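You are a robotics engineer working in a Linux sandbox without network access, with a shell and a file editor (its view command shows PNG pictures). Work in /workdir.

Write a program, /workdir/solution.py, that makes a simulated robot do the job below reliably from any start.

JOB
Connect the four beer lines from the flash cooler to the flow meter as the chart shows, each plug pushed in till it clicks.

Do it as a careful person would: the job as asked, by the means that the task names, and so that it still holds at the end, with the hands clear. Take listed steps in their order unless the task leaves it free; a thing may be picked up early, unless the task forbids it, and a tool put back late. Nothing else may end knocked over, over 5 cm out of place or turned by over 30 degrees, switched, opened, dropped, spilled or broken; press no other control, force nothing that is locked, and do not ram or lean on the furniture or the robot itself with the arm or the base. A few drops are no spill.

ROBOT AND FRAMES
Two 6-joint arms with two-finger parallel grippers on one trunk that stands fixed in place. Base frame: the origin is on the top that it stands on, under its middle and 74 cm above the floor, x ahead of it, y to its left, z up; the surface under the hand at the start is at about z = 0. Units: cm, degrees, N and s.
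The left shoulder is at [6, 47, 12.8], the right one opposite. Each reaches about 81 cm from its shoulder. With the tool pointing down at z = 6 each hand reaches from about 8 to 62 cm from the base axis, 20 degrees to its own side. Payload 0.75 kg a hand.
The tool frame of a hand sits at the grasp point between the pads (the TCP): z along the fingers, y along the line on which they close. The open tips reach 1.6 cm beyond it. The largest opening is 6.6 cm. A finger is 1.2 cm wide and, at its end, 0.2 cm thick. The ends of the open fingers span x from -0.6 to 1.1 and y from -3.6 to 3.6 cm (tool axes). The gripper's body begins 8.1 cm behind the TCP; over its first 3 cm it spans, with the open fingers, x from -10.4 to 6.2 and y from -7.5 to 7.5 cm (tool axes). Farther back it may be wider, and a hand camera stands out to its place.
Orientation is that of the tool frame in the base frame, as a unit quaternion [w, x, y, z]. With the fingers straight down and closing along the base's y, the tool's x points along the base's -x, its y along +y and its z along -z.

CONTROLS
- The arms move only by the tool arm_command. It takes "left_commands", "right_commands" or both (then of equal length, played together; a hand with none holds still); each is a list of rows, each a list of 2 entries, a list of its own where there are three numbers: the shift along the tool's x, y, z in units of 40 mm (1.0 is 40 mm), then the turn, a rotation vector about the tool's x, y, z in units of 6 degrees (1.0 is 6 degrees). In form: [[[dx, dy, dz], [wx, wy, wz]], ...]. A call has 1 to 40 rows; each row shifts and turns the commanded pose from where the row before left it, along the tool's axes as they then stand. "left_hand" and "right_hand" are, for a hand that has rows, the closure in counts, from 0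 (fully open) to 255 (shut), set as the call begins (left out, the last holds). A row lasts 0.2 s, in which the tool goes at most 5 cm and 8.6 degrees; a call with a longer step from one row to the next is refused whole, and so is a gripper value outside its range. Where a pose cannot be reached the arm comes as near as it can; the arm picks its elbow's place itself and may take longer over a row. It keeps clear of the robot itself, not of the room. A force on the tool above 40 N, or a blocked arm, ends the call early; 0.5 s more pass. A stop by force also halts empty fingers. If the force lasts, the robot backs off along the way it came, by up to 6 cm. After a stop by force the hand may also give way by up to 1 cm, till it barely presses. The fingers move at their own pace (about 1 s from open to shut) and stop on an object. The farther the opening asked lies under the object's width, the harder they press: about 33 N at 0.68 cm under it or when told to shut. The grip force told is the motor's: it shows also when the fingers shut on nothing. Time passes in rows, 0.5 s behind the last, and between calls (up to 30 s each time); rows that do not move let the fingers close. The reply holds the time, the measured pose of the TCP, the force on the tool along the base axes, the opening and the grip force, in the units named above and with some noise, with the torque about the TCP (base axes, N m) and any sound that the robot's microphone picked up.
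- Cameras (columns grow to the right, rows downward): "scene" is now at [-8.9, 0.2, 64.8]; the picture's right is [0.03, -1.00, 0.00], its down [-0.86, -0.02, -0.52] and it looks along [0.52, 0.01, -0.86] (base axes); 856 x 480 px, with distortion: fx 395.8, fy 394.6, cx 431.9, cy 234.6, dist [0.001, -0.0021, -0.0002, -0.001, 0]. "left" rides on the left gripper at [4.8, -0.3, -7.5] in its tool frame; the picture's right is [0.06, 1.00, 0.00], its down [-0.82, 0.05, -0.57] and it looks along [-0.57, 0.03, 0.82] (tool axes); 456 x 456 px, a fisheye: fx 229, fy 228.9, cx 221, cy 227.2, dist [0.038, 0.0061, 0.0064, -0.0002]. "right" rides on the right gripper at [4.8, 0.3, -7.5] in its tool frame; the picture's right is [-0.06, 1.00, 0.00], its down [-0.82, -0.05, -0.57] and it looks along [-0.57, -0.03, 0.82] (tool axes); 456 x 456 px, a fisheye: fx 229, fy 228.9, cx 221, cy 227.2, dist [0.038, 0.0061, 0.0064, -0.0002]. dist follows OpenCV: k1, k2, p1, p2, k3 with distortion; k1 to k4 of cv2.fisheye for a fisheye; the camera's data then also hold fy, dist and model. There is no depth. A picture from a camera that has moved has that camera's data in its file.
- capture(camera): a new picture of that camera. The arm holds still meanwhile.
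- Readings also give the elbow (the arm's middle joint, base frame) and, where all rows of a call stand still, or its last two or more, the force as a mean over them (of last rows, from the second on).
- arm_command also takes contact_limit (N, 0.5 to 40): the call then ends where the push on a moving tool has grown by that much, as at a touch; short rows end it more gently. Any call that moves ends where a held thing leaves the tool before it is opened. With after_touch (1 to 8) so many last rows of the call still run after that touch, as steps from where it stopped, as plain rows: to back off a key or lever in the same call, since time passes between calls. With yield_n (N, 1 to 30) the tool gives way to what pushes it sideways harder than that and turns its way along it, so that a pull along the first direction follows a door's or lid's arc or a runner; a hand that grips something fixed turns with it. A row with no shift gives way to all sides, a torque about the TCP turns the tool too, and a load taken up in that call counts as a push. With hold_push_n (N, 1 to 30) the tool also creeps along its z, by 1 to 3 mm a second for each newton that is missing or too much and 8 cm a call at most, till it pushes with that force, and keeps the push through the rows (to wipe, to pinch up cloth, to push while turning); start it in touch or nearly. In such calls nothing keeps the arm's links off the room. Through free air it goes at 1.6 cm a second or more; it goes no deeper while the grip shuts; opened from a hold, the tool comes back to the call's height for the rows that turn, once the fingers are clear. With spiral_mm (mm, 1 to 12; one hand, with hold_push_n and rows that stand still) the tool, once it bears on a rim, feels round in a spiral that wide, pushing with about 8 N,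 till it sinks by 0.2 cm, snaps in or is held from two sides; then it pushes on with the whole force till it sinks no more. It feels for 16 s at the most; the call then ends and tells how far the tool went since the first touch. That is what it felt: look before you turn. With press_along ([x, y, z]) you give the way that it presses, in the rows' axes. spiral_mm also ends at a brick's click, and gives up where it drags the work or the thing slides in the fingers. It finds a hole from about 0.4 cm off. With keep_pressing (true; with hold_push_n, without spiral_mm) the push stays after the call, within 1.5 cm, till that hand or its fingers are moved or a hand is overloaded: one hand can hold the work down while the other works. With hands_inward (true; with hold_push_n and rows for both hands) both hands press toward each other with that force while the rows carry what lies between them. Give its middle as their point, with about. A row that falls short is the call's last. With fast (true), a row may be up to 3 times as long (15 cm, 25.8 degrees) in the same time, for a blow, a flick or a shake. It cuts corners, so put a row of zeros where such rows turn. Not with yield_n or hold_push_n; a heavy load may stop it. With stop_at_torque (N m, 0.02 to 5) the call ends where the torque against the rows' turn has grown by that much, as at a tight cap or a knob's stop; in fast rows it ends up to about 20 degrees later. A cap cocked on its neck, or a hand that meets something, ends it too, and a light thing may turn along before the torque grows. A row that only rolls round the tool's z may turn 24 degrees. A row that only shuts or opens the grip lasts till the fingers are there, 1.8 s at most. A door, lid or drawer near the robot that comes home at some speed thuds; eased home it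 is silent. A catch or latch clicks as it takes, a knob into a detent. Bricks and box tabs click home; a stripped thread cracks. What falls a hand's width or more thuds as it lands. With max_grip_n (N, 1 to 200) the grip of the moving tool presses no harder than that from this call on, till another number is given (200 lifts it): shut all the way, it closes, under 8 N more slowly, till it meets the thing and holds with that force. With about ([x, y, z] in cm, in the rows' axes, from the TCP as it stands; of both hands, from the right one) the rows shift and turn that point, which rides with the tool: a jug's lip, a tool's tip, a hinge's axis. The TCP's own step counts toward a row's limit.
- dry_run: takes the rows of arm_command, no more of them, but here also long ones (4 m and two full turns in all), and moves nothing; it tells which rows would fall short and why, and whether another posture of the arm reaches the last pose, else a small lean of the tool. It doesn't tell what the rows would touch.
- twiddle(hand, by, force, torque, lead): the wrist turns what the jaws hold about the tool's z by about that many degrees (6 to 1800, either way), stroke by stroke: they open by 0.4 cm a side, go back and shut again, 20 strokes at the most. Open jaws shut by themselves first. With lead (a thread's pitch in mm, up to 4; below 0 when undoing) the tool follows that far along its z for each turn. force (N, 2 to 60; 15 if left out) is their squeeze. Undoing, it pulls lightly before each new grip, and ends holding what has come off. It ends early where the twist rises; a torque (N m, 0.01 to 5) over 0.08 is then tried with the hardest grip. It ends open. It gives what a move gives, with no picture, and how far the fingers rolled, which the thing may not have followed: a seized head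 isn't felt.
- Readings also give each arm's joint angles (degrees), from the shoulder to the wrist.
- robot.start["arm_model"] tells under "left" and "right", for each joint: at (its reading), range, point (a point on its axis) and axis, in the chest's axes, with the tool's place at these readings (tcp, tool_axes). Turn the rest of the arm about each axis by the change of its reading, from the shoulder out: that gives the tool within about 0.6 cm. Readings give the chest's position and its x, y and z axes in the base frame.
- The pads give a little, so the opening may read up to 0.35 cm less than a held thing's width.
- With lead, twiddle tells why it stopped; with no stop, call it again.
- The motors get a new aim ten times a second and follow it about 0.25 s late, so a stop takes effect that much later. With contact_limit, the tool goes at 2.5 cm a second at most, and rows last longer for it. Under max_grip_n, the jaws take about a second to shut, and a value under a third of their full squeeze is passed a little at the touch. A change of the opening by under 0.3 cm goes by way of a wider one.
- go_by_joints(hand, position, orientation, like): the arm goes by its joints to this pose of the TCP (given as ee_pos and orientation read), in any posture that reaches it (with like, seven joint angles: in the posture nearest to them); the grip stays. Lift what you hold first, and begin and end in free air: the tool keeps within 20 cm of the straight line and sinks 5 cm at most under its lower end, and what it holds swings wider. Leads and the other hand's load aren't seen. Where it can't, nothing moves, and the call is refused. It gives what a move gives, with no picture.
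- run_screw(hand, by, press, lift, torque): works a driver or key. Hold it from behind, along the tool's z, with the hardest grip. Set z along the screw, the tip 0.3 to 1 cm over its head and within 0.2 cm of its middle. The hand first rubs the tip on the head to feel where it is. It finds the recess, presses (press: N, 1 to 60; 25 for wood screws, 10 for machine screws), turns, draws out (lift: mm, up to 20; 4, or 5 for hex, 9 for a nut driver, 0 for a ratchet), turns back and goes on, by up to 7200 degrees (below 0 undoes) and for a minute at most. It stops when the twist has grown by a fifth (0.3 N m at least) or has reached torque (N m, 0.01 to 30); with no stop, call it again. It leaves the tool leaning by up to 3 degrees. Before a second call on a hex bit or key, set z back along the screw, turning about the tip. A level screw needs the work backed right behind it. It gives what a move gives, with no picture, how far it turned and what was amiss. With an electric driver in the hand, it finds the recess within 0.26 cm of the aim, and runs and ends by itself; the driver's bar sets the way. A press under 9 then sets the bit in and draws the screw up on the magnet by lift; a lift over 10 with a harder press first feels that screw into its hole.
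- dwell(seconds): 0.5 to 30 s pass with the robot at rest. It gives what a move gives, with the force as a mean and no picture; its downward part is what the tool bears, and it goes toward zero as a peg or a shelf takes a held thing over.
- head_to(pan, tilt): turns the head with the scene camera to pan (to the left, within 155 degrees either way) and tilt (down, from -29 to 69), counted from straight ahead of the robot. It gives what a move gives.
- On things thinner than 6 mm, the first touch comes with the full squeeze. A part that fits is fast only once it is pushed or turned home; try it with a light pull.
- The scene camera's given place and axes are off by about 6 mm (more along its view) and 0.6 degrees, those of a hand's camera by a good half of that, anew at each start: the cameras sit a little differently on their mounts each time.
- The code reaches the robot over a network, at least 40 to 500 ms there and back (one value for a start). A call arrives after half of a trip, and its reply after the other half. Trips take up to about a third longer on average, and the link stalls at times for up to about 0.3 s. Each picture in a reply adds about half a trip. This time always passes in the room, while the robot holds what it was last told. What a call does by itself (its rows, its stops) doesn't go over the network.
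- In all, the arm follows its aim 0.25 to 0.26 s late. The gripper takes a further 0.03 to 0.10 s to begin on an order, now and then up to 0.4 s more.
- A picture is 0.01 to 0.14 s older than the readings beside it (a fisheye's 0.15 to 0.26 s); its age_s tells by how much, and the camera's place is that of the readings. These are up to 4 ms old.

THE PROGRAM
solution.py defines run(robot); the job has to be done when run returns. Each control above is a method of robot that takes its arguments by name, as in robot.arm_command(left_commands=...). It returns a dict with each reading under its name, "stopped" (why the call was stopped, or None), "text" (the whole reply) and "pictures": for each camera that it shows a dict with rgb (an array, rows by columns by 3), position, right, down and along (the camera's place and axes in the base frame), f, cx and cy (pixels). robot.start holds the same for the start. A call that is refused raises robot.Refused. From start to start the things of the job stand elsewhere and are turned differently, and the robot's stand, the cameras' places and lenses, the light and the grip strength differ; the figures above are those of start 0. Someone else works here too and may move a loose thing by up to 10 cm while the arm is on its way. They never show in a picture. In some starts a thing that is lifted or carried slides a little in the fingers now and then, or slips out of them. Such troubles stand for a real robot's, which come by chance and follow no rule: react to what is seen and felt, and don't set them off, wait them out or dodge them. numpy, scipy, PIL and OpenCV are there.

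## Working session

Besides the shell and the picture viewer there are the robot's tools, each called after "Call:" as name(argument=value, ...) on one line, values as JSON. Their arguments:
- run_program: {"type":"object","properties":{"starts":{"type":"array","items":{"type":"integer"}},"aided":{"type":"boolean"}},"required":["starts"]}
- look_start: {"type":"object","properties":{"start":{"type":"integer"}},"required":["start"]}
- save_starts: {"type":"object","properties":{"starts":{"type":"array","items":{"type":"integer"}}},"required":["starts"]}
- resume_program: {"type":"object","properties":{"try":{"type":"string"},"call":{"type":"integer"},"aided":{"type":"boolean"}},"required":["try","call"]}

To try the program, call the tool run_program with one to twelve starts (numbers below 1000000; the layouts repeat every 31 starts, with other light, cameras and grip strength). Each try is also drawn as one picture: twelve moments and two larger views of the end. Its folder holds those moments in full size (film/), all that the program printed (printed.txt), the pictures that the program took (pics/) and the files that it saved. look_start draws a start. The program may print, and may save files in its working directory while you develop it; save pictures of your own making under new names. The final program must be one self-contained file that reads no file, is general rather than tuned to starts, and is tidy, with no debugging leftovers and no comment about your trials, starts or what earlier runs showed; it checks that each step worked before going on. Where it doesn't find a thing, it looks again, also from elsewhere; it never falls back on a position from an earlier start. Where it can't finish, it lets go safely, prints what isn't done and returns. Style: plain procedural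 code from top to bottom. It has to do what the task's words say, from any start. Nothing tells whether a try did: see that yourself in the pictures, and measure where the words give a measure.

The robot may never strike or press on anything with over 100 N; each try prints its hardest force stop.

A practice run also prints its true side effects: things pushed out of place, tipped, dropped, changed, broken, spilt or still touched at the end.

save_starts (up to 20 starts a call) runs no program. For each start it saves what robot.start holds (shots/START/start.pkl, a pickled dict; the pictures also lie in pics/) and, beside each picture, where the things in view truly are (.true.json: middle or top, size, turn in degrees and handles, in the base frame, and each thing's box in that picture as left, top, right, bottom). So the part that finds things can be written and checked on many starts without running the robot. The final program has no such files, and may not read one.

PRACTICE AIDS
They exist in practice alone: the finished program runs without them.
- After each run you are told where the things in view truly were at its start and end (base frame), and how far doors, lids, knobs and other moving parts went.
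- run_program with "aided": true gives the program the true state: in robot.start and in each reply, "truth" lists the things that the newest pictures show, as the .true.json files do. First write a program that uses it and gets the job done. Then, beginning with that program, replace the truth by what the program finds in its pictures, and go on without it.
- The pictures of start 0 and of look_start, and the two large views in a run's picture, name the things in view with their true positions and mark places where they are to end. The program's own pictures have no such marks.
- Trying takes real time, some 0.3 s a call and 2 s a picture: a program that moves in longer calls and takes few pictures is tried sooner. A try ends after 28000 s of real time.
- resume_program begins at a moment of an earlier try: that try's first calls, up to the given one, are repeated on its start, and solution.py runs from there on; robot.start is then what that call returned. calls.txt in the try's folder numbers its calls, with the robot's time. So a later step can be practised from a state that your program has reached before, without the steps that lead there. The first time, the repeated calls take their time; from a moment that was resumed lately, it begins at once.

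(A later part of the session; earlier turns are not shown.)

Call:
run_program(starts=[41,59,58,51,36,35,48,33])

```text
start 41: the program ran to its end; ended at 1021 s after 533 calls; force stops 4, the hardest at 59 N; side effects: none; picture: runs/019_start41/film.png
truly, at the start (base frame, cm): yellow beer line middle [47.7, 3.1, 0.6]; yellow line plug middle [46.4, 32.0, 0.8], turned 8.0 degrees; yellow line plug middle [49.0, -25.7, 0.8], turned -173.0 degrees; red beer line middle [20.1, -1.3, 0.4]; red line plug middle [24.4, 27.5, 0.8], turned 0.0 degrees; red line plug middle [15.2, -30.0, 0.8], turned 3.0 degrees; blue beer line middle [33.9, 15.9, 0.4]; blue line plug middle [35.5, 45.0, 0.8], turned 4.0 degrees; blue line plug middle [31.7, -13.2, 0.8], turned 5.0 degrees; white beer line middle [48.9, 9.7, 0.4]; white line plug middle [46.7, 38.6, 0.8], turned 119.0 degrees; white line plug middle [50.6, -19.4, 0.8], turned 19.0 degrees; yellow name slat middle [31.0, -38.0, 2.9], turned -90.0 degrees; blue name slat middle [36.5, -38.0, 2.9], turned -90.0 degrees; red name slat middle [25.5, -38.0, 2.9], turned -90.0 degrees; name slat rest middle [31.0, -38.0, 0.8], turned -90.0 degrees
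truly, at the end (base frame, cm): yellow beer line middle [36.8, 6.7, 2.1]; yellow line plug middle [50.6, 19.8, 5.0], turned -90.0 degrees; yellow line plug middle [50.6, 0.7, 5.0], turned -91.0 degrees; red beer line middle [38.0, 12.1, 2.8]; red line plug middle [50.5, 30.7, 5.0], turned -15.0 degrees; red line plug middle [50.6, -4.7, 5.0], turned 93.0 degrees; blue beer line middle [38.2, 5.4, 3.1]; blue line plug middle [50.6, 14.3, 5.0], turned 48.0 degrees; blue line plug middle [50.6, -10.2, 5.0], turned 92.0 degrees; white beer line middle [39.7, 6.0, 2.5]; white line plug middle [50.6, 25.2, 5.0], turned 86.0 degrees; white line plug middle [50.6, -15.8, 5.0], turned -101.0 degrees; tall brush middle [22.9, 59.3, 9.6], turned 85.0 degrees; red name slat middle [25.5, -38.0, 2.9], turned -90.0 degrees; short brush middle [14.3, 60.3, 7.9], turned 85.0 degrees; yellow name slat middle [31.0, -38.0, 2.9], turned -90.0 degrees
DONE 8 of 8 after 533 calls

start 59: the program ran to its end; ended at 1157 s after 629 calls; force stops 4, the hardest at 69 N; side effects: none; picture: runs/019_start59/film.png
truly, at the start (base frame, cm): yellow beer line middle [41.7, 21.4, 0.5]; yellow line plug middle [40.5, 50.5, 0.8], turned 7.0 degrees; yellow line plug middle [45.4, -7.4, 0.8], turned -79.0 degrees; red beer line middle [16.0, 11.5, 0.4]; red line plug middle [17.8, 40.6, 0.8], turned 5.0 degrees; red line plug middle [13.6, -17.6, 0.8], turned 8.0 degrees; blue beer line middle [23.9, 10.9, 0.4]; blue line plug middle [21.7, 39.9, 0.8], turned 11.0 degrees; blue line plug middle [25.6, -18.3, 0.8], turned 13.0 degrees; white beer line middle [41.2, 5.3, 0.5]; white line plug middle [36.2, 33.0, 0.8], turned -66.0 degrees; white line plug middle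 [40.0, -23.5, 0.8], turned -10.0 degrees; yellow name slat middle [26.0, -33.0, 2.9], turned -90.0 degrees; blue name slat middle [31.5, -33.0, 2.9], turned -90.0 degrees; red name slat middle [20.5, -33.0, 2.9], turned -90.0 degrees; name slat rest middle [26.0, -33.0, 0.8], turned -90.0 degrees
truly, at the end (base frame, cm): yellow beer line middle [33.8, 17.8, 2.7]; yellow line plug middle [45.6, 24.7, 5.0], turned 90.0 degrees; yellow line plug middle [45.3, 5.8, 5.0], turned -89.0 degrees; red beer line middle [33.2, 16.7, 3.1]; red line plug middle [45.5, 35.7, 5.0], turned -88.0 degrees; red line plug middle [45.5, 0.3, 5.0], turned -96.0 degrees; blue beer line middle [31.7, 9.6, 2.7]; blue line plug middle [45.5, 19.3, 5.0], turned -89.0 degrees; blue line plug middle [45.6, -5.2, 5.0], turned 84.0 degrees; white beer line middle [36.2, 10.3, 2.1]; white line plug middle [45.6, 30.2, 5.0], turned -71.0 degrees; white line plug middle [45.6, -10.7, 5.0], turned 95.0 degrees; tall brush middle [17.8, 63.5, 9.6], turned 90.0 degrees; yellow name slat middle [26.0, -33.0, 2.9], turned -90.0 degrees; red name slat middle [20.5, -33.0, 2.9], turned -90.0 degrees; blue name slat middle [31.5, -33.0, 2.9], turned -90.0 degrees
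DONE 8 of 8 after 629 calls

start 58: the program ran to its end; ended at 740 s after 430 calls; force stops 0; side effects: none; picture: runs/019_start58/film.png
truly, at the start (base frame, cm): yellow beer line middle [41.5, 3.9, 0.4]; yellow line plug middle [37.1, 32.7, 0.8], turned 17.0 degrees; yellow line plug middle [45.5, -25.0, 0.8], turned 51.0 degrees; red beer line middle [24.5, -2.5, 0.5]; red line plug middle [24.9, 23.2, 0.8], turned -151.0 degrees; red line plug middle [20.7, -29.0, 0.8], turned -166.0 degrees; blue beer line middle [24.1, 2.1, 0.4]; blue line plug middle [17.6, 30.5, 0.8], turned 27.0 degrees; blue line plug middle [30.3, -26.4, 0.8], turned 38.0 degrees; white beer line middle [47.5, 16.5, 0.4]; white line plug middle [49.3, 45.5, 0.8], turned -6.0 degrees; white line plug middle [49.1, -12.2, 0.8], turned 9.0 degrees; blue name slat middle [36.5, -38.0, 2.9], turned -90.0 degrees; yellow name slat middle [31.0, -38.0, 2.9], turned -90.0 degrees; red name slat middle [25.5, -38.0, 2.9], turned -90.0 degrees; name slat rest middle [31.0, -38.0, 0.8], turned -90.0 degrees
truly, at the end (base frame, cm): yellow beer line middle [36.7, 7.4, 2.0]; yellow line plug middle [50.6, 19.8, 5.0], turned 161.0 degrees; yellow line plug middle [50.6, 0.7, 5.0], turned 91.0 degrees; red beer line middle [38.0, 12.4, 2.6]; red line plug middle [50.6, 30.7, 5.0], turned -92.0 degrees; red line plug middle [50.6, -4.7, 5.0], turned -115.0 degrees; blue beer line middle [36.5, 0.2, 2.4]; blue line plug middle [50.6, 14.3, 5.0], turned -96.0 degrees; blue line plug middle [50.6, -10.3, 5.0], turned 104.0 degrees; white beer line middle [39.9, 4.2, 2.1]; white line plug middle [50.6, 25.3, 5.0], turned -123.0 degrees; white line plug middle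 [50.6, -15.7, 5.0], turned 111.0 degrees; tall brush middle [22.8, 59.7, 9.6], turned 83.0 degrees; red name slat middle [25.5, -38.0, 2.9], turned -90.0 degrees; yellow name slat middle [31.0, -38.0, 2.9], turned -90.0 degrees; short brush middle [14.1, 60.6, 7.9], turned 83.0 degrees
DONE 8 of 8 after 430 calls

start 51: the program ran to its end; ended at 1484 s after 677 calls; force stops 1, the hardest at 40 N; side effects: none; picture: runs/019_start51/film.png
truly, at the start (base frame, cm): yellow beer line middle [24.4, 5.0, 0.7]; yellow line plug middle [-1.7, 5.5, 0.8], turned 111.0 degrees; yellow line plug middle [40.9, -14.0, 0.8], turned -170.0 degrees; red beer line middle [21.8, 21.3, 0.4]; red line plug middle [25.8, 50.1, 0.8], turned 4.0 degrees; red line plug middle [17.4, -7.6, 0.8], turned 1.0 degrees; blue beer line middle [35.2, 20.5, 0.4]; blue line plug middle [32.2, 49.5, 0.8], turned 17.0 degrees; blue line plug middle [37.8, -8.6, 0.8], turned 87.0 degrees; white beer line middle [40.4, 20.8, 0.4]; white line plug middle [40.0, 49.5, 0.8], turned 23.0 degrees; white line plug middle [43.3, -7.5, 0.8], turned 38.0 degrees; yellow price slat middle [38.0, -36.5, 2.9], turned -90.0 degrees; blue name slat middle [31.5, -33.0, 2.9], turned -90.0 degrees; yellow name slat middle [26.0, -33.0, 2.9], turned -90.0 degrees; red name slat middle [20.5, -33.0, 2.9], turned -90.0 degrees
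truly, at the end (base frame, cm): yellow beer line middle [31.2, 13.3, 2.5]; yellow line plug middle [45.6, 24.8, 5.0], turned 110.0 degrees; yellow line plug middle [45.6, 5.8, 5.0], turned -90.0 degrees; red beer line middle [33.1, 17.5, 2.3]; red line plug middle [45.6, 35.8, 5.0], turned -91.0 degrees; red line plug middle [45.6, 0.3, 5.0], turned -94.0 degrees; blue beer line middle [31.8, 7.2, 2.0]; blue line plug middle [45.6, 19.3, 5.0], turned 86.0 degrees; blue line plug middle [45.6, -5.2, 5.0], turned -126.0 degrees; white beer line middle [34.8, 9.2, 2.4]; white line plug middle [45.6, 30.3, 5.0], turned 101.0 degrees; white line plug middle [45.6, -10.7, 5.0], turned -98.0 degrees; tall brush middle [17.8, 63.5, 9.6], turned 90.0 degrees; yellow name slat middle [26.0, -33.0, 2.9], turned -90.0 degrees; red name slat middle [20.5, -33.0, 2.9], turned -90.0 degrees; blue name slat middle [31.5, -33.0, 2.9], turned -90.0 degrees
DONE 8 of 8 after 677 calls

start 36: the program ran to its end; ended at 836 s after 437 calls; force stops 0; side effects: none; picture: runs/019_start36/film.png
truly, at the start (base frame, cm): yellow beer line middle [44.6, 25.8, 0.4]; yellow line plug middle [41.9, 54.9, 0.8], turned 19.0 degrees; yellow line plug middle [47.4, -3.2, 0.8], turned 21.0 degrees; red beer line middle [23.2, 15.1, 0.4]; red line plug middle [21.5, 44.1, 0.8], turned 2.0 degrees; red line plug middle [24.4, -14.1, 0.8], turned 25.0 degrees; blue beer line middle [37.5, 24.9, 0.4]; blue line plug middle [37.3, 54.1, 0.8], turned 11.0 degrees; blue line plug middle [37.2, -4.2, 0.8], turned 7.0 degrees; white beer line middle [45.7, 6.2, 0.6]; white line plug middle [26.4, 22.6, 0.9], turned 95.0 degrees; white line plug middle [53.4, -20.7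, 0.8], turned 144.0 degrees; header rail middle [25.5, -55.5, 2.3], turned -90.0 degrees; sign foot middle [39.0, -55.5, 1.4], turned -90.0 degrees; yellow name slat middle [31.0, -28.0, 2.9], turned -90.0 degrees; red name slat middle [25.5, -28.0, 2.9], turned -90.0 degrees
truly, at the end (base frame, cm): yellow beer line middle [36.5, 19.5, 2.0]; yellow line plug middle [50.6, 29.7, 5.0], turned 86.0 degrees; yellow line plug middle [50.6, 10.7, 5.0], turned 90.0 degrees; red beer line middle [38.0, 21.9, 2.8]; red line plug middle [50.6, 40.7, 5.0], turned -91.0 degrees; red line plug middle [50.6, 5.3, 5.0], turned -90.0 degrees; blue beer line middle [36.5, 12.1, 2.2]; blue line plug middle [50.6, 24.2, 5.0], turned -85.0 degrees; blue line plug middle [50.6, -0.3, 5.0], turned 99.0 degrees; white beer line middle [39.8, 14.3, 2.5]; white line plug middle [50.5, 35.3, 5.0], turned 80.0 degrees; white line plug middle [50.6, -5.7, 5.0], turned 90.0 degrees; red name slat middle [25.5, -28.0, 2.9], turned -90.0 degrees; header rail middle [25.5, -55.5, 2.3], turned -90.0 degrees; tall brush middle [22.8, 68.5, 9.6], turned 90.0 degrees; yellow name slat middle [31.0, -28.0, 2.9], turned -90.0 degrees
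DONE 8 of 8 after 437 calls

start 35: the program ran to its end; ended at 889 s after 477 calls; force stops 0; side effects: none; picture: runs/019_start35/film.png
truly, at the start (base frame, cm): yellow beer line middle [46.0, 24.3, 0.5]; yellow line plug middle [46.4, 53.5, 0.8], turned 4.0 degrees; yellow line plug middle [47.9, -4.7, 0.8], turned -35.0 degrees; red beer line middle [30.8, 22.9, 0.4]; red line plug middle [36.8, 51.1, 0.8], turned -19.0 degrees; red line plug middle [24.5, -5.3, 0.8], turned -17.0 degrees; blue beer line middle [29.7, 12.9, 0.5]; blue line plug middle [27.0, 41.8, 0.8], turned 4.0 degrees; blue line plug middle [31.9, -16.0, 0.8], turned -38.0 degrees; white beer line middle [47.9, 10.9, 0.5]; white line plug middle [42.6, 38.0, 0.8], turned -65.0 degrees; white line plug middle [48.3, -17.5, 0.8], turned -7.0 degrees; yellow name slat middle [31.0, -28.0, 2.9], turned -90.0 degrees; red name slat middle [25.5, -28.0, 2.9], turned -90.0 degrees; blue name slat middle [36.5, -28.0, 2.9], turned -90.0 degrees; name slat rest middle [31.0, -28.0, 0.8], turned -90.0 degrees
truly, at the end (base frame, cm): yellow beer line middle [37.7, 20.5, 2.7]; yellow line plug middle [50.6, 29.8, 5.0], turned 166.0 degrees; yellow line plug middle [50.6, 10.8, 5.0], turned -96.0 degrees; red beer line middle [38.0, 22.6, 2.5]; red line plug middle [50.6, 40.7, 5.0], turned 87.0 degrees; red line plug middle [50.6, 5.3, 5.0], turned -177.0 degrees; blue beer line middle [36.5, 10.4, 2.3]; blue line plug middle [50.6, 24.2, 5.0], turned -129.0 degrees; blue line plug middle [50.6, -0.2, 5.0], turned -120.0 degrees; white beer line middle [39.8, 15.5, 2.2]; white line plug middle [50.6, 35.2, 5.0], turned 86.0 degrees; white line plug middle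 [50.6, -5.7, 5.0], turned 92.0 degrees; red name slat middle [25.5, -28.0, 2.9], turned -90.0 degrees; header rail middle [25.5, -55.5, 2.3], turned -90.0 degrees; tall brush middle [22.8, 68.5, 9.6], turned 90.0 degrees; yellow name slat middle [31.0, -28.0, 2.9], turned -90.0 degrees
DONE 8 of 8 after 477 calls

start 48: the program ran to its end; ended at 918 s after 439 calls; force stops 0; side effects: none; picture: runs/019_start48/film.png
truly, at the start (base frame, cm): yellow beer line middle [42.6, 8.5, 0.4]; yellow line plug middle [43.4, 37.6, 0.8], turned 10.0 degrees; yellow line plug middle [41.3, -20.7, 0.8], turned 8.0 degrees; red beer line middle [19.5, 26.4, 0.4]; red line plug middle [18.5, 54.1, 0.8], turned -87.0 degrees; red line plug middle [22.9, -0.4, 0.8], turned 26.0 degrees; blue beer line middle [29.2, 17.3, 0.4]; blue line plug middle [30.8, 46.5, 0.8], turned 3.0 degrees; blue line plug middle [25.8, -11.7, 0.8], turned -5.0 degrees; white beer line middle [39.1, 3.7, 0.4]; white line plug middle [39.8, 32.8, 0.8], turned 6.0 degrees; white line plug middle [38.0, -25.5, 0.8], turned 7.0 degrees; yellow name slat middle [26.0, -33.0, 2.9], turned -90.0 degrees; blue name slat middle [31.5, -33.0, 2.9], turned -90.0 degrees; red name slat middle [20.5, -33.0, 2.9], turned -90.0 degrees; name slat rest middle [26.0, -33.0, 0.8], turned -90.0 degrees
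truly, at the end (base frame, cm): yellow beer line middle [31.5, 12.6, 2.1]; yellow line plug middle [45.6, 24.8, 5.0], turned 80.0 degrees; yellow line plug middle [45.6, 5.8, 5.0], turned 111.0 degrees; red beer line middle [33.0, 17.0, 2.9]; red line plug middle [45.6, 35.8, 5.0], turned -92.0 degrees; red line plug middle [45.6, 0.3, 5.0], turned -116.0 degrees; blue beer line middle [31.2, 7.6, 3.1]; blue line plug middle [45.5, 19.3, 5.0], turned 98.0 degrees; blue line plug middle [45.6, -5.2, 5.0], turned -18.0 degrees; white beer line middle [34.9, 9.4, 2.1]; white line plug middle [45.6, 30.3, 5.0], turned 91.0 degrees; white line plug middle [45.6, -10.7, 5.0], turned 39.0 degrees; tall brush middle [17.8, 63.5, 9.6], turned 90.0 degrees; yellow name slat middle [26.0, -33.0, 2.9], turned -90.0 degrees; red name slat middle [20.5, -33.0, 2.9], turned -90.0 degrees; blue name slat middle [31.5, -33.0, 2.9], turned -90.0 degrees
DONE 8 of 8 after 439 calls

start 33: the program ran to its end; ended at 1146 s after 537 calls; force stops 0; side effects: none; picture: runs/019_start33/film.png
truly, at the start (base frame, cm): 
truly, at the end (base frame, cm): yellow beer line middle [31.7, 12.4, 2.0]; yellow line plug middle [45.6, 24.8, 5.0], turned 89.0 degrees; yellow line plug middle [45.6, 5.7, 5.0], turned -109.0 degrees; red beer line middle [33.0, 17.4, 2.5]; red line plug middle [45.5, 35.7, 5.0], turned 90.0 degrees; red line plug middle [45.5, 0.2, 5.0], turned -99.0 degrees; blue beer line middle [31.3, 7.6, 2.5]; blue line plug middle [45.6, 19.3, 5.0], turned -91.0 degrees; blue line plug middle [45.6, -5.3, 5.0], turned -89.0 degrees; white beer line middle [34.1, 10.8, 1.2]; white line plug middle [45.6, 30.3, 5.0], turned 78.0 degrees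; white line plug middle [44.3, -12.8, 0.8], turned 78.0 degrees; tall brush middle [17.8, 63.5, 9.6], turned 90.0 degrees; yellow name slat middle [26.0, -33.0, 2.9], turned -90.0 degrees; red name slat middle [20.5, -33.0, 2.9], turned -90.0 degrees; blue name slat middle [31.5, -33.0, 2.9], turned -90.0 degrees
Not done: the white line's plug is in the meter but has not clicked.
DONE 7 of 8 after 537 calls
```

```bash
cd /workdir; cp -r src dev/src_019; python3 dev/sum.py 019
```

```text
## 019_start33
25 yel mL  (38,-7) -80/22/10 in click
70 whi mL  (42,-14) -80/33/20 @105['stopped in row 4 (left hand): the held thing left the tool; the comm in @107['stopped in row 5 (left hand): the arm was blocked (hand on something @108['stopped in row 19 (left hand): the arm was blocked (hand on somethin noclick @117['stopped in row 5 (left hand): the arm was blocked (hand on something @118['stopped in row 19 (left hand): the arm was blocked (hand on somethin @119['stopped in row 19 (left hand): the arm was blocked (hand on somethin noclick @123['stopped in row 7 (left hand): the arm was blocked (hand on something @124['stopped in row 19 (left hand): the arm was blocked (hand on somethin @125['stopped in row 19 (left hand): the arm was blocked (hand on somethin @126['stopped in row 19 (left hand): the arm was blocked (hand on somethin noclick @130['stopped in row 7 (left hand): the arm was blocked (hand on something @131['stopped in row 18 (left hand): the arm was blocked (hand on somethin @132['stopped in row 19 (left hand): the arm was blocked (hand on somethin @133['stopped in row 18 (left hand): the arm was blocked (hand on somethin noclick @142['stopped in row 7 (left hand): the arm was blocked (hand on something @143['stopped in row 18 (left hand): the arm was blocked (hand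 on somethin @144['stopped in row 18 (left hand): the arm was blocked (hand on somethin noclick @148['stopped in row 7 (left hand): the arm was blocked (hand on something @149['stopped in row 18 (left hand): the arm was blocked (hand on somethin @150['stopped in row 18 (left hand): the arm was blocked (hand on somethin @151['stopped in row 19 (left hand): the arm was blocked (hand on somethin noclick @155['stopped in row 7 (left hand): the arm was blocked (hand on something @156['stopped in row 18 (left hand): the arm was blocked (hand on somethin @157['stopped in row 18 (left hand): the arm was blocked (hand on somethin @158['stopped in row 19 (left hand): the arm was blocked (hand on somethin noclick
165 whi cL  (34,37) 70/45/0 shake miss shake in noclick click
229 yel cL  (29,50) 90/45/0 in click
276 red cL  (26,34) 60/45/0 shake miss shake miss in click
348 blu mR  (27,-10) -80/22/0 in click
390 blu cL MOVE (17,42) 90/25/30 @404['stopped in row 3 (left hand): the held thing left the tool; the comm moveFAIL@404 FAILED @405['left hand out of reach, approached as far as the arm can: ro'] @406['left hand out of reach, approached as far as the arm can: ro'] moveFAIL@406
408 blu cL MOVE (17,42) 90/25/30
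434 blu cL  (23,36) 70/45/0 in click
481 red mL  (14,-8) -120/33/-10 in @519['stopped in row 6 (left hand): the arm was blocked; the commanded pos @520['stopped in row 18 (left hand): the arm was blocked; the commanded po noclick @529['stopped in row 6 (left hand): the arm was blocked (hand on something click
## 019_start35
25 yel mR MOVE (48,-5) -90/5/20 @39['stopped in row 4 (right hand): the held thing left the tool; the com moveFAIL@39 FAILED
43 yel mL  (47,-6) -90/22/20 @58['stopped in row 6 (left hand): the held thing left the tool; the comm moveFAIL@58 FAILED
62 yel mR MOVE (48,-5) -80/5/20
88 whi mR  (48,-19) -90/22/20 in click
131 yel cL MOVE (46,48) -100/25/10
157 whi cL  (43,37) 80/45/-10 in noclick click
210 yel cL  (35,46) 60/45/0 in click
255 red cL  (36,50) 80/45/0 in noclick click
307 yel mL  (34,-11) -100/33/10 in click
349 blu mR  (32,-16) -80/33/0 in click
391 blu cL  (26,40) 90/45/0 in click
435 red mL  (24,-7) -100/22/0 in click
## 019_start36
25 yel mL  (48,-4) -80/22/20 in click
67 yel cL  (43,51) 90/45/-10 in click
109 blu mL  (38,-5) -90/45/0 in click
152 whi mR  (54,-20) -80/22/20 shake in click
195 blu cL  (37,45) 70/45/0 in click
237 whi cL MOVE (26,22) -10/25/0
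263 whi cL  (28,29) 90/45/0 shake miss in noclick click
325 red mR  (24,-13) -80/22/0 shake miss shake miss shake in click
393 red cL  (22,43) 80/45/20 in click
## 019_start41
25 whi mR MOVE (50,-18) 90/25/0 @29['stopped in row 4 (right hand): the force on the tool passed its limi moveFAIL@29 noaim pickFAILED w 2.54 FAILED
35 whi mR MOVE (50,-18) 90/25/0 @39['stopped in row 4 (right hand): the force on the tool passed its limi moveFAIL@39 noaim pickFAILED w 1.81 FAILED
45 whi mR MOVE (50,-18) 90/25/0 @49['stopped in row 4 (right hand): the force on the tool passed its limi moveFAIL@49 noaim pickFAILED w 2.03 FAILED
55 whi mR MOVE (50,-18) 90/25/0 @59['stopped in row 4 (right hand): the force on the tool passed its limi moveFAIL@59 noaim pickFAILED w 2.10 FAILED
65 yel mR MOVE (49,-24) -80/5/20
91 whi cL MOVE (47,40) -80/25/10
117 yel cL MOVE (47,32) 90/5/-30
143 yel mR  (37,-21) -80/22/0 in click
185 whi cL  (38,41) 70/45/0 shake in click
230 blu cL  (35,46) 90/45/0 in click
273 yel cL  (27,39) 90/45/0 in click
316 red cL  (24,28) 80/45/0 in click
359 red mL  (18,-11) -110/45/0 in click
402 blu mR  (31,-10) -70/22/0 in click
444 whi mR MOVE (47,-11) -40/45/30 pickFAILED w 0.01 FAILED
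465 whi mR MOVE (47,-11) -40/5/38
491 whi mR  (37,-15) -50/22/0 in click
## 019_start48
25 yel cL MOVE (43,36) -90/45/20
51 yel mR  (42,-20) -90/22/20 in click
93 whi cL  (39,31) 90/45/-20 in click
137 whi mR  (36,-18) -70/22/0 in click
179 yel cL  (34,40) 70/45/0 in click
223 blu cL  (30,45) 80/45/0 in click
268 blu mR  (26,-10) -70/22/0 in click
310 red mL  (22,-1) -60/22/0 in click
352 red cL MOVE (18,45) 90/5/20 @366['stopped in row 3 (left hand): the held thing left the tool; the comm moveFAIL@366 FAILED @367['left hand out of reach, approached as far as the arm can: ro'] @368['left hand out of reach, approached as far as the arm can: ro'] moveFAIL@368
370 red cL MOVE (17,44) 90/5/20
395 red cL  (23,38) 70/45/0 in click
## 019_start51
25 whi cL MOVE (40,50) 100/5/0
51 yel mR  (42,-13) -80/22/20 shake in @88['stopped in row 5 (right hand): the arm was blocked; the commanded po @89['stopped in row 19 (right hand): the arm was blocked; the commanded p noclick @99['stopped in row 9 (right hand): the arm was blocked (hand on somethin @100['stopped in row 18 (right hand): the arm was blocked (hand on somethi noclick @104['stopped in row 8 (right hand): the force on the tool passed its limi @105['stopped in row 18 (right hand): the arm was blocked (hand on somethi @106['stopped in row 18 (right hand): the arm was blocked (hand on somethi @107['stopped in row 18 (right hand): the arm was blocked (hand on somethi noclick @111['stopped in row 8 (right hand): the arm was blocked (hand on somethin @112['stopped in row 19 (right hand): the arm was blocked (hand on somethi @113['stopped in row 18 (right hand): the arm was blocked (hand on somethi @114['stopped in row 18 (right hand): the arm was blocked (hand on somethi noclick @125['stopped in row 4 (right hand): the arm was blocked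 (hand on somethin noclick @129['stopped in row 8 (right hand): the arm was blocked (hand on somethin @130['stopped in row 18 (right hand): the arm was blocked (hand on somethi @131['stopped in row 18 (right hand): the arm was blocked (hand on somethi @132['stopped in row 18 (right hand): the arm was blocked (hand on somethi noclick @136['stopped in row 8 (right hand): the arm was blocked (hand on somethin @137['stopped in row 18 (right hand): the arm was blocked (hand on somethi @138['stopped in row 18 (right hand): the arm was blocked (hand on somethi @139['stopped in row 18 (right hand): the arm was blocked (hand on somethi noclick
146 blu mR  (39,-8) -80/22/10 in click
190 whi mR MOVE (47,-16) 90/25/-10
216 whi mR  (35,-17) -60/22/0 shake in click
259 blu cL  (33,44) 80/45/0 in click
302 whi cL  (29,34) 70/45/0 in click
345 red cL  (26,50) 80/45/10 in click
389 red mL  (17,-7) -90/22/-10 in click
431  None
434  None
437  None
440 yel cL  (29,14) -20/45/0 noaim pickFAILED w 2.57 FAILED
451  None
454  None
457  None
460  None
463 yel cL PULL (13,21) 0/25/0
492  None
495 yel cL MOVE (34,10) -20/25/0 noaim pickFAILED w 2.64 FAILED
506  None
509  None
512  None
515 yel cL  (4,24) -140/45/-10 noaim pickFAILED w 2.59 FAILED
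526  None
529  None
532  None
535  None
538 yel cL PULL (25,29) -40/5/0
564 yel mL  (43,8) -40/22/10 in click
607 yel cL MOVE (-4,34) -40/5/20
633 yel cL  (18,32) 60/45/0 in click
## 019_start58
28 whi cL MOVE (49,44) 80/5/-10
54 whi mR MOVE (50,-12) -70/25/30
80 yel mR  (46,-26) -80/33/20 in click
122 yel cL  (40,33) 90/45/0 shake miss in click
174 whi mR  (38,-13) -60/22/0 in click
216 whi cL  (36,31) 70/45/0 in click
259 blu mR  (31,-28) -80/22/0 in click
302 red cL  (26,21) 110/45/10 in click
345 red mR  (22,-16) -100/22/-10 in click
387 blu cL  (19,27) 90/45/10 in click
## 019_start59
25 yel cL  (41,50) 90/45/-20 in click
69 yel mR  (44,-8) -80/22/20 in click
112 whi mR  (40,-27) -100/22/0 in click
155 whi cL  (33,29) 50/45/0 in click @199['stopped in row 5 (left hand): the force on the tool passed its limit moveFAIL@199 @200['stopped in row 4 (left hand): the force on the tool passed its limit moveFAIL@200 @201['stopped (left hand): the force on the tool passed its limit ', 'stop @202['stopped in row 3 (left hand): the force on the tool passed its limit moveFAIL@202
203 blu mR  (26,-20) -90/22/0 in click
246 blu cL  (22,38) 90/45/0 @247['heard: pop'] in click
289 yel cL  (37,36) 60/45/0 enterFAIL FAILED
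349 red cL  (18,39) 80/45/20 in click
392 red mL  (15,-9) -110/33/-10 in click
434 yel cL  (33,18) -60/45/-10 noaim pickFAILED w 2.58 FAILED
443 yel cL MOVE (33,26) -70/25/0 noaim pickFAILED w 2.55 FAILED
452  None
455  None
458  None
461 yel cL PULL (32,31) -30/5/0
492 yel cL  (30,12) -50/45/10 pickFAILED w 1.48 FAILED
512 yel cL  (30,13) -50/45/10 pickFAILED w 1.48 FAILED
532 yel cL MOVE (30,14) -50/25/0
558 yel cL  (25,9) -90/45/0 enterFAIL FAILED
587 yel cL  (40,23) -10/45/0 in click
```

```bash
cd /workdir; awk '$1>=22 && $1<=36' runs/019_start41/log.txt | cut -c1-420; cat dev/util.py; cat dev/t11.py; cat dev/scenes.py dev/full.py
```

```text
  25   41 loose_plugs red meter 1.00 [ 15.67 -31.08   0.8 ] -100 red cooler 0.84 [24.07 26.82  0.8 ] 80
  25   41 loose_plugs white cooler 0.95 [46.57 37.92  0.8 ] 100 white meter 0.94 [ 51.37 -19.98   0.8 ] -90
  25   41 loose_plugs yellow meter 0.98 [ 49.87 -25.98   0.8 ] -80 yellow cooler 0.94 [46.57 31.32  0.8 ] 90
  25   41 loose_plugs blue meter 0.97 [ 32.17 -13.68   0.8 ] -90 blue cooler 0.97 [35.17 44.52  0.8 ] 90
  25   41 next_step ========== ((white, meter), {kind: move, hand: right, centre: [ 50.16 -18.02   0.8 ], yaw: -90.00, score: -3.08}) grasp [ 50.16 -18.57   2.    90.    25.     0.  ] to [ 38.23 -17.81   5.   110.    25.     0.  ]
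  28   52 fit_plug ([ 50.8  -19.08   0.48], ypr[-89.6   0.    1.6], 0.63)
  28   52 plug_on_table ([ 50.8  -19.08   0.48], -89.57)
  29   54 !! arm_command ['stopped in row 4 (right hand): the force on the tool passed its limit at 59 N (the readings are from after the stop); the commanded pose is now the me']
  29   54 move FAILED [ 50.42 -19.63   4.94  90.43  25.    -5.  ] at [ 49.46 -18.56   9.87  91.91  26.14  -1.44]
  29   54 aim_grasp None
  29   54 pick_up FAILED w 2.54
  31   58 carry_out False
  35   66 loose_plugs red meter 1.00 [ 15.67 -31.08   0.8 ] -100 red cooler 0.85 [24.07 26.82  0.8 ] 80
  35   66 loose_plugs white meter 0.95 [ 51.37 -19.98   0.8 ] -90 white cooler 0.94 [46.57 37.92  0.8 ] 100
  35   66 loose_plugs yellow meter 0.98 [ 49.87 -25.98   0.8 ] -80 yellow cooler 0.95 [46.57 31.32  0.8 ] 90
  35   66 loose_plugs blue meter 0.98 [ 32.17 -13.68   0.8 ] -90 blue cooler 0.97 [35.17 44.52  0.8 ] 80
  35   66 next_step ========== ((white, meter), {kind: move, hand: right, centre: [ 50.16 -18.02   0.8 ], yaw: -90.00, score: -3.08}) grasp [ 50.16 -18.57   2.    90.    25.     0.  ] to [ 38.23 -17.81   5.   110.    25.     0.  ]
import glob, json, pickle, sys, time, cv2, numpy as np
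np.set_printoptions(precision=2,suppress=True,linewidth=160)
exec(''.join(open(f).read() for f in sorted(glob.glob('/workdir/src/*.py'))))
def load(path):
    p=json.load(open(path.replace('.png','.json'))); p={k:(np.array(v) if isinstance(v,list) else v) for k,v in p.items()}
    p['rgb']=cv2.imread(path)[:,:,::-1].copy(); return p
def pic(run,n,cam): return load(glob.glob(f'/workdir/runs/{run}*/pics/{n:03d}_{cam}.png')[0])
def draw_plug(p,c,F,w=70,k=5,gamma=0.7,flip=True):
    m=project(p,c).astype(int); o=m-w//2
    im=cv2.getRectSubPix(p['rgb'][:,:,::-1].copy(),(w,w),(float(o[0]+(w-1)/2),float(o[1]+(w-1)/2)))
    im=cv2.resize((255*(im/255.)**gamma).astype(np.uint8),None,fx=k,fy=k,interpolation=cv2.INTER_CUBIC)
    a=np.radians(np.arange(8)*45+22.5)
    for u0,u1,r in ((-BODY_HALF,BODY_HALF,BODY_RADIUS),(TIP,TIP,STEM_RADIUS)):
        for u in (u0,u1):
            q=(project(p,c+np.c_[a*0+u,np.cos(a)*r/.924,np.sin(a)*r/.924]@F.T)-o+.5)*k-.5
            for x in q: cv2.circle(im,tuple(np.round(x).astype(int)),2,(255,0,255),-1)
    return im[::-1,::-1].copy() if flip else im
def sheet(ims,cols,name='/workdir/dev/a.png'):
    ims=list(ims)
    while len(ims)%cols: ims.append(ims[0]*0)
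    cv2.imwrite(name,np.vstack([np.hstack(ims[i:i+cols]) for i in range(0,len(ims),cols)]))
def runlog(run):
    LOG,CMD,rig=pickle.load(open(sorted(glob.glob(f'/workdir/runs/{run}*/log.pkl'),key=len)[0],'rb'))
    P={}
    for l in LOG:
        if l[0]=='pic':
            p=dict(l[3]); p['rgb']=cv2.imdecode(p['rgb'],1); p['truth']=l[5]; p['cam']=l[2]
            if l[4]: p.update(l[4]); p['position']=p['position']+tool_frame(p['pose'])@p['camera']
            P[l[1]]=p
    return LOG,CMD,rig,P
def crop(p,c,w=110,k=3,gamma=0.7,marks=(),text=''):
    m=project(p,c).astype(int); o=m-w//2
    im=cv2.getRectSubPix(p['rgb'][:,:,::-1].copy(),(w,w),(float(o[0]+(w-1)/2),float(o[1]+(w-1)/2)))
    im=cv2.resize((255*(im/255.)**gamma).astype(np.uint8),None,fx=k,fy=k,interpolation=cv2.INTER_CUBIC)
    for pts,col in marks:
        for x in (project(p,pts)-o+.5)*k-.5: cv2.circle(im,tuple(np.round(x).astype(int)),1,col,-1)
    if p['model']=='fisheye': im=im[::-1,::-1].copy()
    cv2.putText(im,text,(3,15),0,.5,(0,255,255),1); return im
def plugpts(c,F):
    a=np.radians(np.arange(8)*45+22.5)
    return np.concatenate([c+np.c_[a*0+u,np.cos(a)*r/.924,np.sin(a)*r/.924]@F.T for u,r in ((-BODY_HALF,.8),(BODY_HALF,.8),(TIP,.37))])
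def ringpts(s): return np.concatenate([s+circle(RING_RADIUS,16),s+circle(BORE_RADIUS,8)])

_cache={}
def R(run):
    if run not in _cache: _cache[run]=runlog(run+'/' if False else run)
    return _cache[run]
def show(items,cols=5,w=130,k=2.4,gamma=0.7):
    ims=[]
    for run,n in items:
        LOG,CMD,rig,P=R(run); p=P[n]
        fits=[l for l in LOG if l[0]=='fit_plug' and l[1]==n]; socks=[l for l in LOG if l[0]=='fit_socket' and l[1]==n and l[3] is not None]
        marks=[(plugpts(*l[3][:2]),(255,0,255)) for l in fits]+[(ringpts(l[3]),(0,255,0)) for l in socks]
        c=fits[-1][3][0] if fits else None
        if c is None:
            l=[l for l in LOG if l[0]=='fit_plug' and l[1]<n][-1]; c=l[3][0]
        ims.append(crop(p,c,w,k,gamma,marks,'%s %d'%(run[-7:],n)))
    sheet(ims,cols)
def fits():
    S=pickle.load(open('/workdir/dev/fits.pkl','rb'))
    return S
def pic_of(s):
    p=dict(s['p']); p['rgb']=cv2.imdecode(p['png'],1); return p
exec(open('dev/util.py').read())
LOG,CMD,rig,P=runlog(sys.argv[1])
a,b=int(sys.argv[2]),int(sys.argv[3])
for c in CMD:
    if a<=c['n']<=b: print(c['n'],c['rows'],'pose',c['pose'],'aim-pose',c['aim']-c['pose'],'F',c['F'],'w',c['w'],'S' if c['stopped'] else '')
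exec(open('dev/util.py').read())
# scenes.py run:n ...   crops of the head camera's pictures (n = call number, or nearest later scene picture)
ims=[]
for a in sys.argv[1:]:
    run,n=a.split(':'); LOG,CMD,rig,P=R(run); ks=[k for k,p in P.items() if p['cam']=='scene']
    k=next((k for k in ks if k>=int(n)),ks[-1]); p=P[k]
    im=p['rgb'][20:480,130:760,::-1].copy(); im=(255*(im/255.)**0.8).astype(np.uint8)
    im=cv2.resize(im,None,fx=1.2,fy=1.2,interpolation=cv2.INTER_CUBIC); cv2.putText(im,'%s %d'%(run,k),(3,15),0,.6,(0,255,255),2); ims.append(im)
sheet(ims,2)
exec(open('dev/util.py').read())
# full.py run:n ...  whole hand pictures
ims=[]
for a in sys.argv[1:]:
    run,n=a.split(':'); LOG,CMD,rig,P=R(run); p=P[int(n)]
    im=p['rgb'][:,:,::-1].copy()
    for l in LOG:
        if l[0]=='fit_plug' and l[1]==int(n):
            for x in project(p,plugpts(*l[3][:2])): cv2.circle(im,tuple(np.round(x).astype(int)),0,(255,0,255),-1)
    im=(255*(im[::-1,::-1]/255.)**0.75).astype(np.uint8).copy()[40:400,48:408]; im=cv2.resize(im,None,fx=1.4,fy=1.4,interpolation=cv2.INTER_CUBIC)
    cv2.putText(im,a,(3,15),0,.6,(0,255,255),2); ims.append(im)
sheet(ims,3)
```

```bash
cd /workdir; awk '$1>=185 && $1<=250' runs/019_start59/log.txt | cut -c1-300; grep -n "force\|pop" runs/019_start59/calls.txt | head -20; ls runs/019_start59 runs/019_start59/film
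```

```text
 185  345 bring_tip off [-0.08 -0.1  -0.12]
 186  346 bring_tip off [ 0.09 -0.16  0.22]
 187  347 bring_tip off [-0.04  0.02  0.01]
 188  348 bring_tip off [ 0.09  0.11 -0.06]
 189  350 press f 0 off [-0.12  0.02 -0.08] F [-7.1  2.9  2.3] w 1.46 tcp [43.31 29.62  6.22 -2.74 44.41  0.25]
 190  351 press f 3 off [-0.01  0.05 -0.05] F [-6.5  2.   2.9] w 1.46 tcp [43.7  29.64  6.24 -2.91 44.55  0.45]
 191  352 press f 6 off [-0.09  0.1  -0.03] F [-7.4  1.4 -2.7] w 1.46 tcp [44.01 29.67  6.26 -2.85 44.55  0.3 ]
 192  353 press f 9 off [-0.09  0.13 -0.04] F [-11.    2.    0.5] w 1.46 tcp [44.29 29.68  6.25 -2.85 44.55  0.3 ]
 192  353 slide_in True off [ 1.16  0.1  -0.06]
 192  353 enter_socket ok
 193  355 press f 16 off [-0.13  0.05  0.  ] F [-16.4   1.2   0.4] w 1.46 tcp [44.61 29.7   6.25 -2.99 44.54  0.85]
 194  357 !! arm_command ['heard: snap']
 194  357 press f 21 off [0.13 0.03 0.01] F [-15.3  -1.1  -3.9] w 1.46 tcp [44.86 29.67  6.26 -3.12 44.78  1.16]
 195  359 push_till_click True
 195  359 push_home True
 197  363 carry_out True
 199  366 !! arm_command ['stopped in row 5 (left hand): the force on the tool passed its limit at 40 N (the readings are from after the stop); the commanded pose is now the mea']
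 199  366 move FAILED [33.   29.75 20.   -3.19 30.    2.18] at [35.2  30.31 15.46 -3.18 30.99  5.28]
 200  368 !! arm_command ['stopped in row 4 (left hand): the force on the tool passed its limit at 69 N (the readings are from after the stop); the commanded pose is now the mea']
 200  368 move FAILED [24. 45. 28.  0.  0.  0.] at [32.26 33.22 16.73 -1.51 19.44  2.7 ]
 201  370 !! go_by_joints ['stopped (left hand): the force on the tool passed its limit ', 'stopped (left hand): the force on the tool passed its limit at 51 N (the readings are from after the stop); the commanded pose is now the measured one']
 202  371 !! arm_command ['stopped in row 3 (left hand): the force on the tool passed its limit at 55 N (the readings are from after the stop); the commanded pose is now the mea']
 202  371 move FAILED [24. 45. 28.  0.  0.  0.] at [31.53 33.77 16.66  1.4  12.08  1.24]
 203  371 loose_plugs red cooler 0.97 [17.6  40.25  0.8 ] 80 red meter 0.92 [ 13.4  -17.05   0.8 ] -90
 203  371 loose_plugs blue cooler 0.88 [21.5  39.65  0.8 ] 90 blue meter 0.78 [ 25.1  -17.65   0.8 ] -90
 203  371 next_step ========== ((blue, meter), {kind: plug in, hand: right, centre: [ 25.7 -19.9   0.8], yaw: -90.00, score: 13.12}) grasp [ 25.7  -19.41   2.   -90.    22.     0.  ] to [36.28 -7.15  8.07 -2.62 22.    0.  ]
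 206  379 fit_plug ([ 25.19 -18.59   0.68], ypr[-88.6  -5.6  -0.8], 0.62)
 206  379 plug_on_table ([ 25.19 -18.59   0.68], -88.56)
 208  382 fit_plug ([ 25.32 -18.73   0.65], ypr[-89.1  -4.8  -2.1], 0.64)
 208  382 plug_on_table ([ 25.32 -18.73   0.65], -89.13)
 208  382 aim_grasp ([ 25.32 -18.73   0.65], [ 25.31 -18.23   1.85 -89.13  22.     0.  ])
 211  388 touch True at [ 25.28 -18.29   1.95 -89.35  22.1   -0.04]
 214  393 touch True at [ 25.29 -18.3    1.96 -89.32  21.94   0.12]
 217  395 held_plug q 0.51 offset [ 0.34 -0.03 -1.36] in-hand ypr[-0.2 -4.3 -0.4] w 1.44 tip [ 25.22 -21.84   0.9 ]
 217  395 pick_up ok
 222  410 bring_tip off [0.05 0.05 0.03]
 223  410 held_plug q 0.50 offset [ 0.36 -0.01 -1.39] in-hand ypr[-0.3 -3.2 -2.1] w 1.44 tip [42.07 -6.99  2.55]
 223  410 fit_socket [46.67 -6.76  4.36]
 223  410 levelled 21.8 -> 21.8
 224  414 bring_tip off [-0.06 -0.1  -0.04]
 225  416 bring_tip off [ 0.06  0.01 -0.03]
 226  419 touch True at [43.45 -6.47  4.32 -2.24 21.35 -0.74]
 227  420 press f 4 off [ 0.03  0.01 -0.01] F [-5.7  0.   0.7] w 1.44 tcp [43.48 -6.45  4.3  -2.44 21.46 -0.59]
 228  420 held_plug q 0.45 offset [ 0.27  0.01 -1.36] in-hand ypr[-0.3 -2.8 -1.9] w 1.44 tip [46.74 -6.61  3.09]
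 228  420 fit_socket [46.74 -6.4   4.52]
 231  426 bring_tip off [-0.03  0.04 -0.07]
 232  428 bring_tip off [0.05 0.03 0.65]
 233  429 bring_tip off [0.01 0.02 0.11]
 234  430 bring_tip off [-0.03  0.06 -0.07]
 235  431 press f 0 off [ 0.    0.02 -0.05] F [-3.3 -4.1  0.2] w 1.44 tcp [43.78 -6.21  5.74 -2.47 21.8  -0.69]
 236  433 press f 3 off [-0.13  0.07 -0.07] F [-7.5 -5.4  2. ] w 1.44 tcp [44.06 -6.19  5.74 -2.4  21.46 -0.36]
 237  435 press f 6 off [ 0.01  0.1  -0.03] F [-7.9 -2.2 -0.5] w 1.44 tcp [44.46 -6.18  5.75 -2.29 21.91 -0.37]
 238  436 press f 9 off [-0.03  0.14 -0.05] F [-11.4  -3.    2.5] w 1.44 tcp [44.7  -6.16  5.74 -2.25 21.68 -0.15]
 238  436 slide_in True off [ 1.22  0.1  -0.06]
 238  436 enter_socket ok
 239  439 !! arm_command ['heard: snap']
 239  439 press f 16 off [0.08 0.05 0.  ] F [-21.6  -3.8   1.8] w 1.44 tcp [45.22 -6.14  5.74 -2.07 21.9   0.17]
 240  441 push_till_click True
 240  441 push_home True
 242  445 carry_out True
 246  452 loose_plugs red cooler 0.96 [17.6  40.25  0.8 ] 80 red meter 0.93 [ 13.4  -17.05   0.8 ] -90
 246  452 loose_plugs blue cooler 0.90 [21.5  38.45  0.8 ] 90
 246  452 next_step ========== ((blue, cooler), {kind: plug in, hand: left, centre: [22.33 37.64  0.8 ], yaw: 90.00, score: 12.20}) grasp [22.33 36.73  2.   90.   45.    0.  ] to [35.87 18.81  9.56 -3.06 45.    0.  ]
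 247  458 !! arm_command ['heard: pop']
 249  460 fit_plug ([22.54 38.7   0.85], ypr[85.4 -5.8  0.3], 0.63)
 249  460 plug_on_table ([22.54 38.7   0.85], 85.42)
runs/019_start59:
calls.txt
film
film.png
log.pkl
log.txt
pics
printed.txt
solution.py

runs/019_start59/film:
00_0s.png
01_43s.png
02_125s.png
03_198s.png
04_345s.png
05_503s.png
06_677s.png
07_793s.png
08_849s.png
09_975s.png
10_1146s.png
11_1157s.png
```

```bash
cd /workdir; python3 dev/scenes.py 019_start59:150 019_start59:200 019_start59:245 019_start59:285 019_start59:348 019_start59:433; cp dev/a.png dev/b.png; python3 dev/full.py 019_start41:28 019_start41:38 019_start41:48
```

```text
(no output)
```

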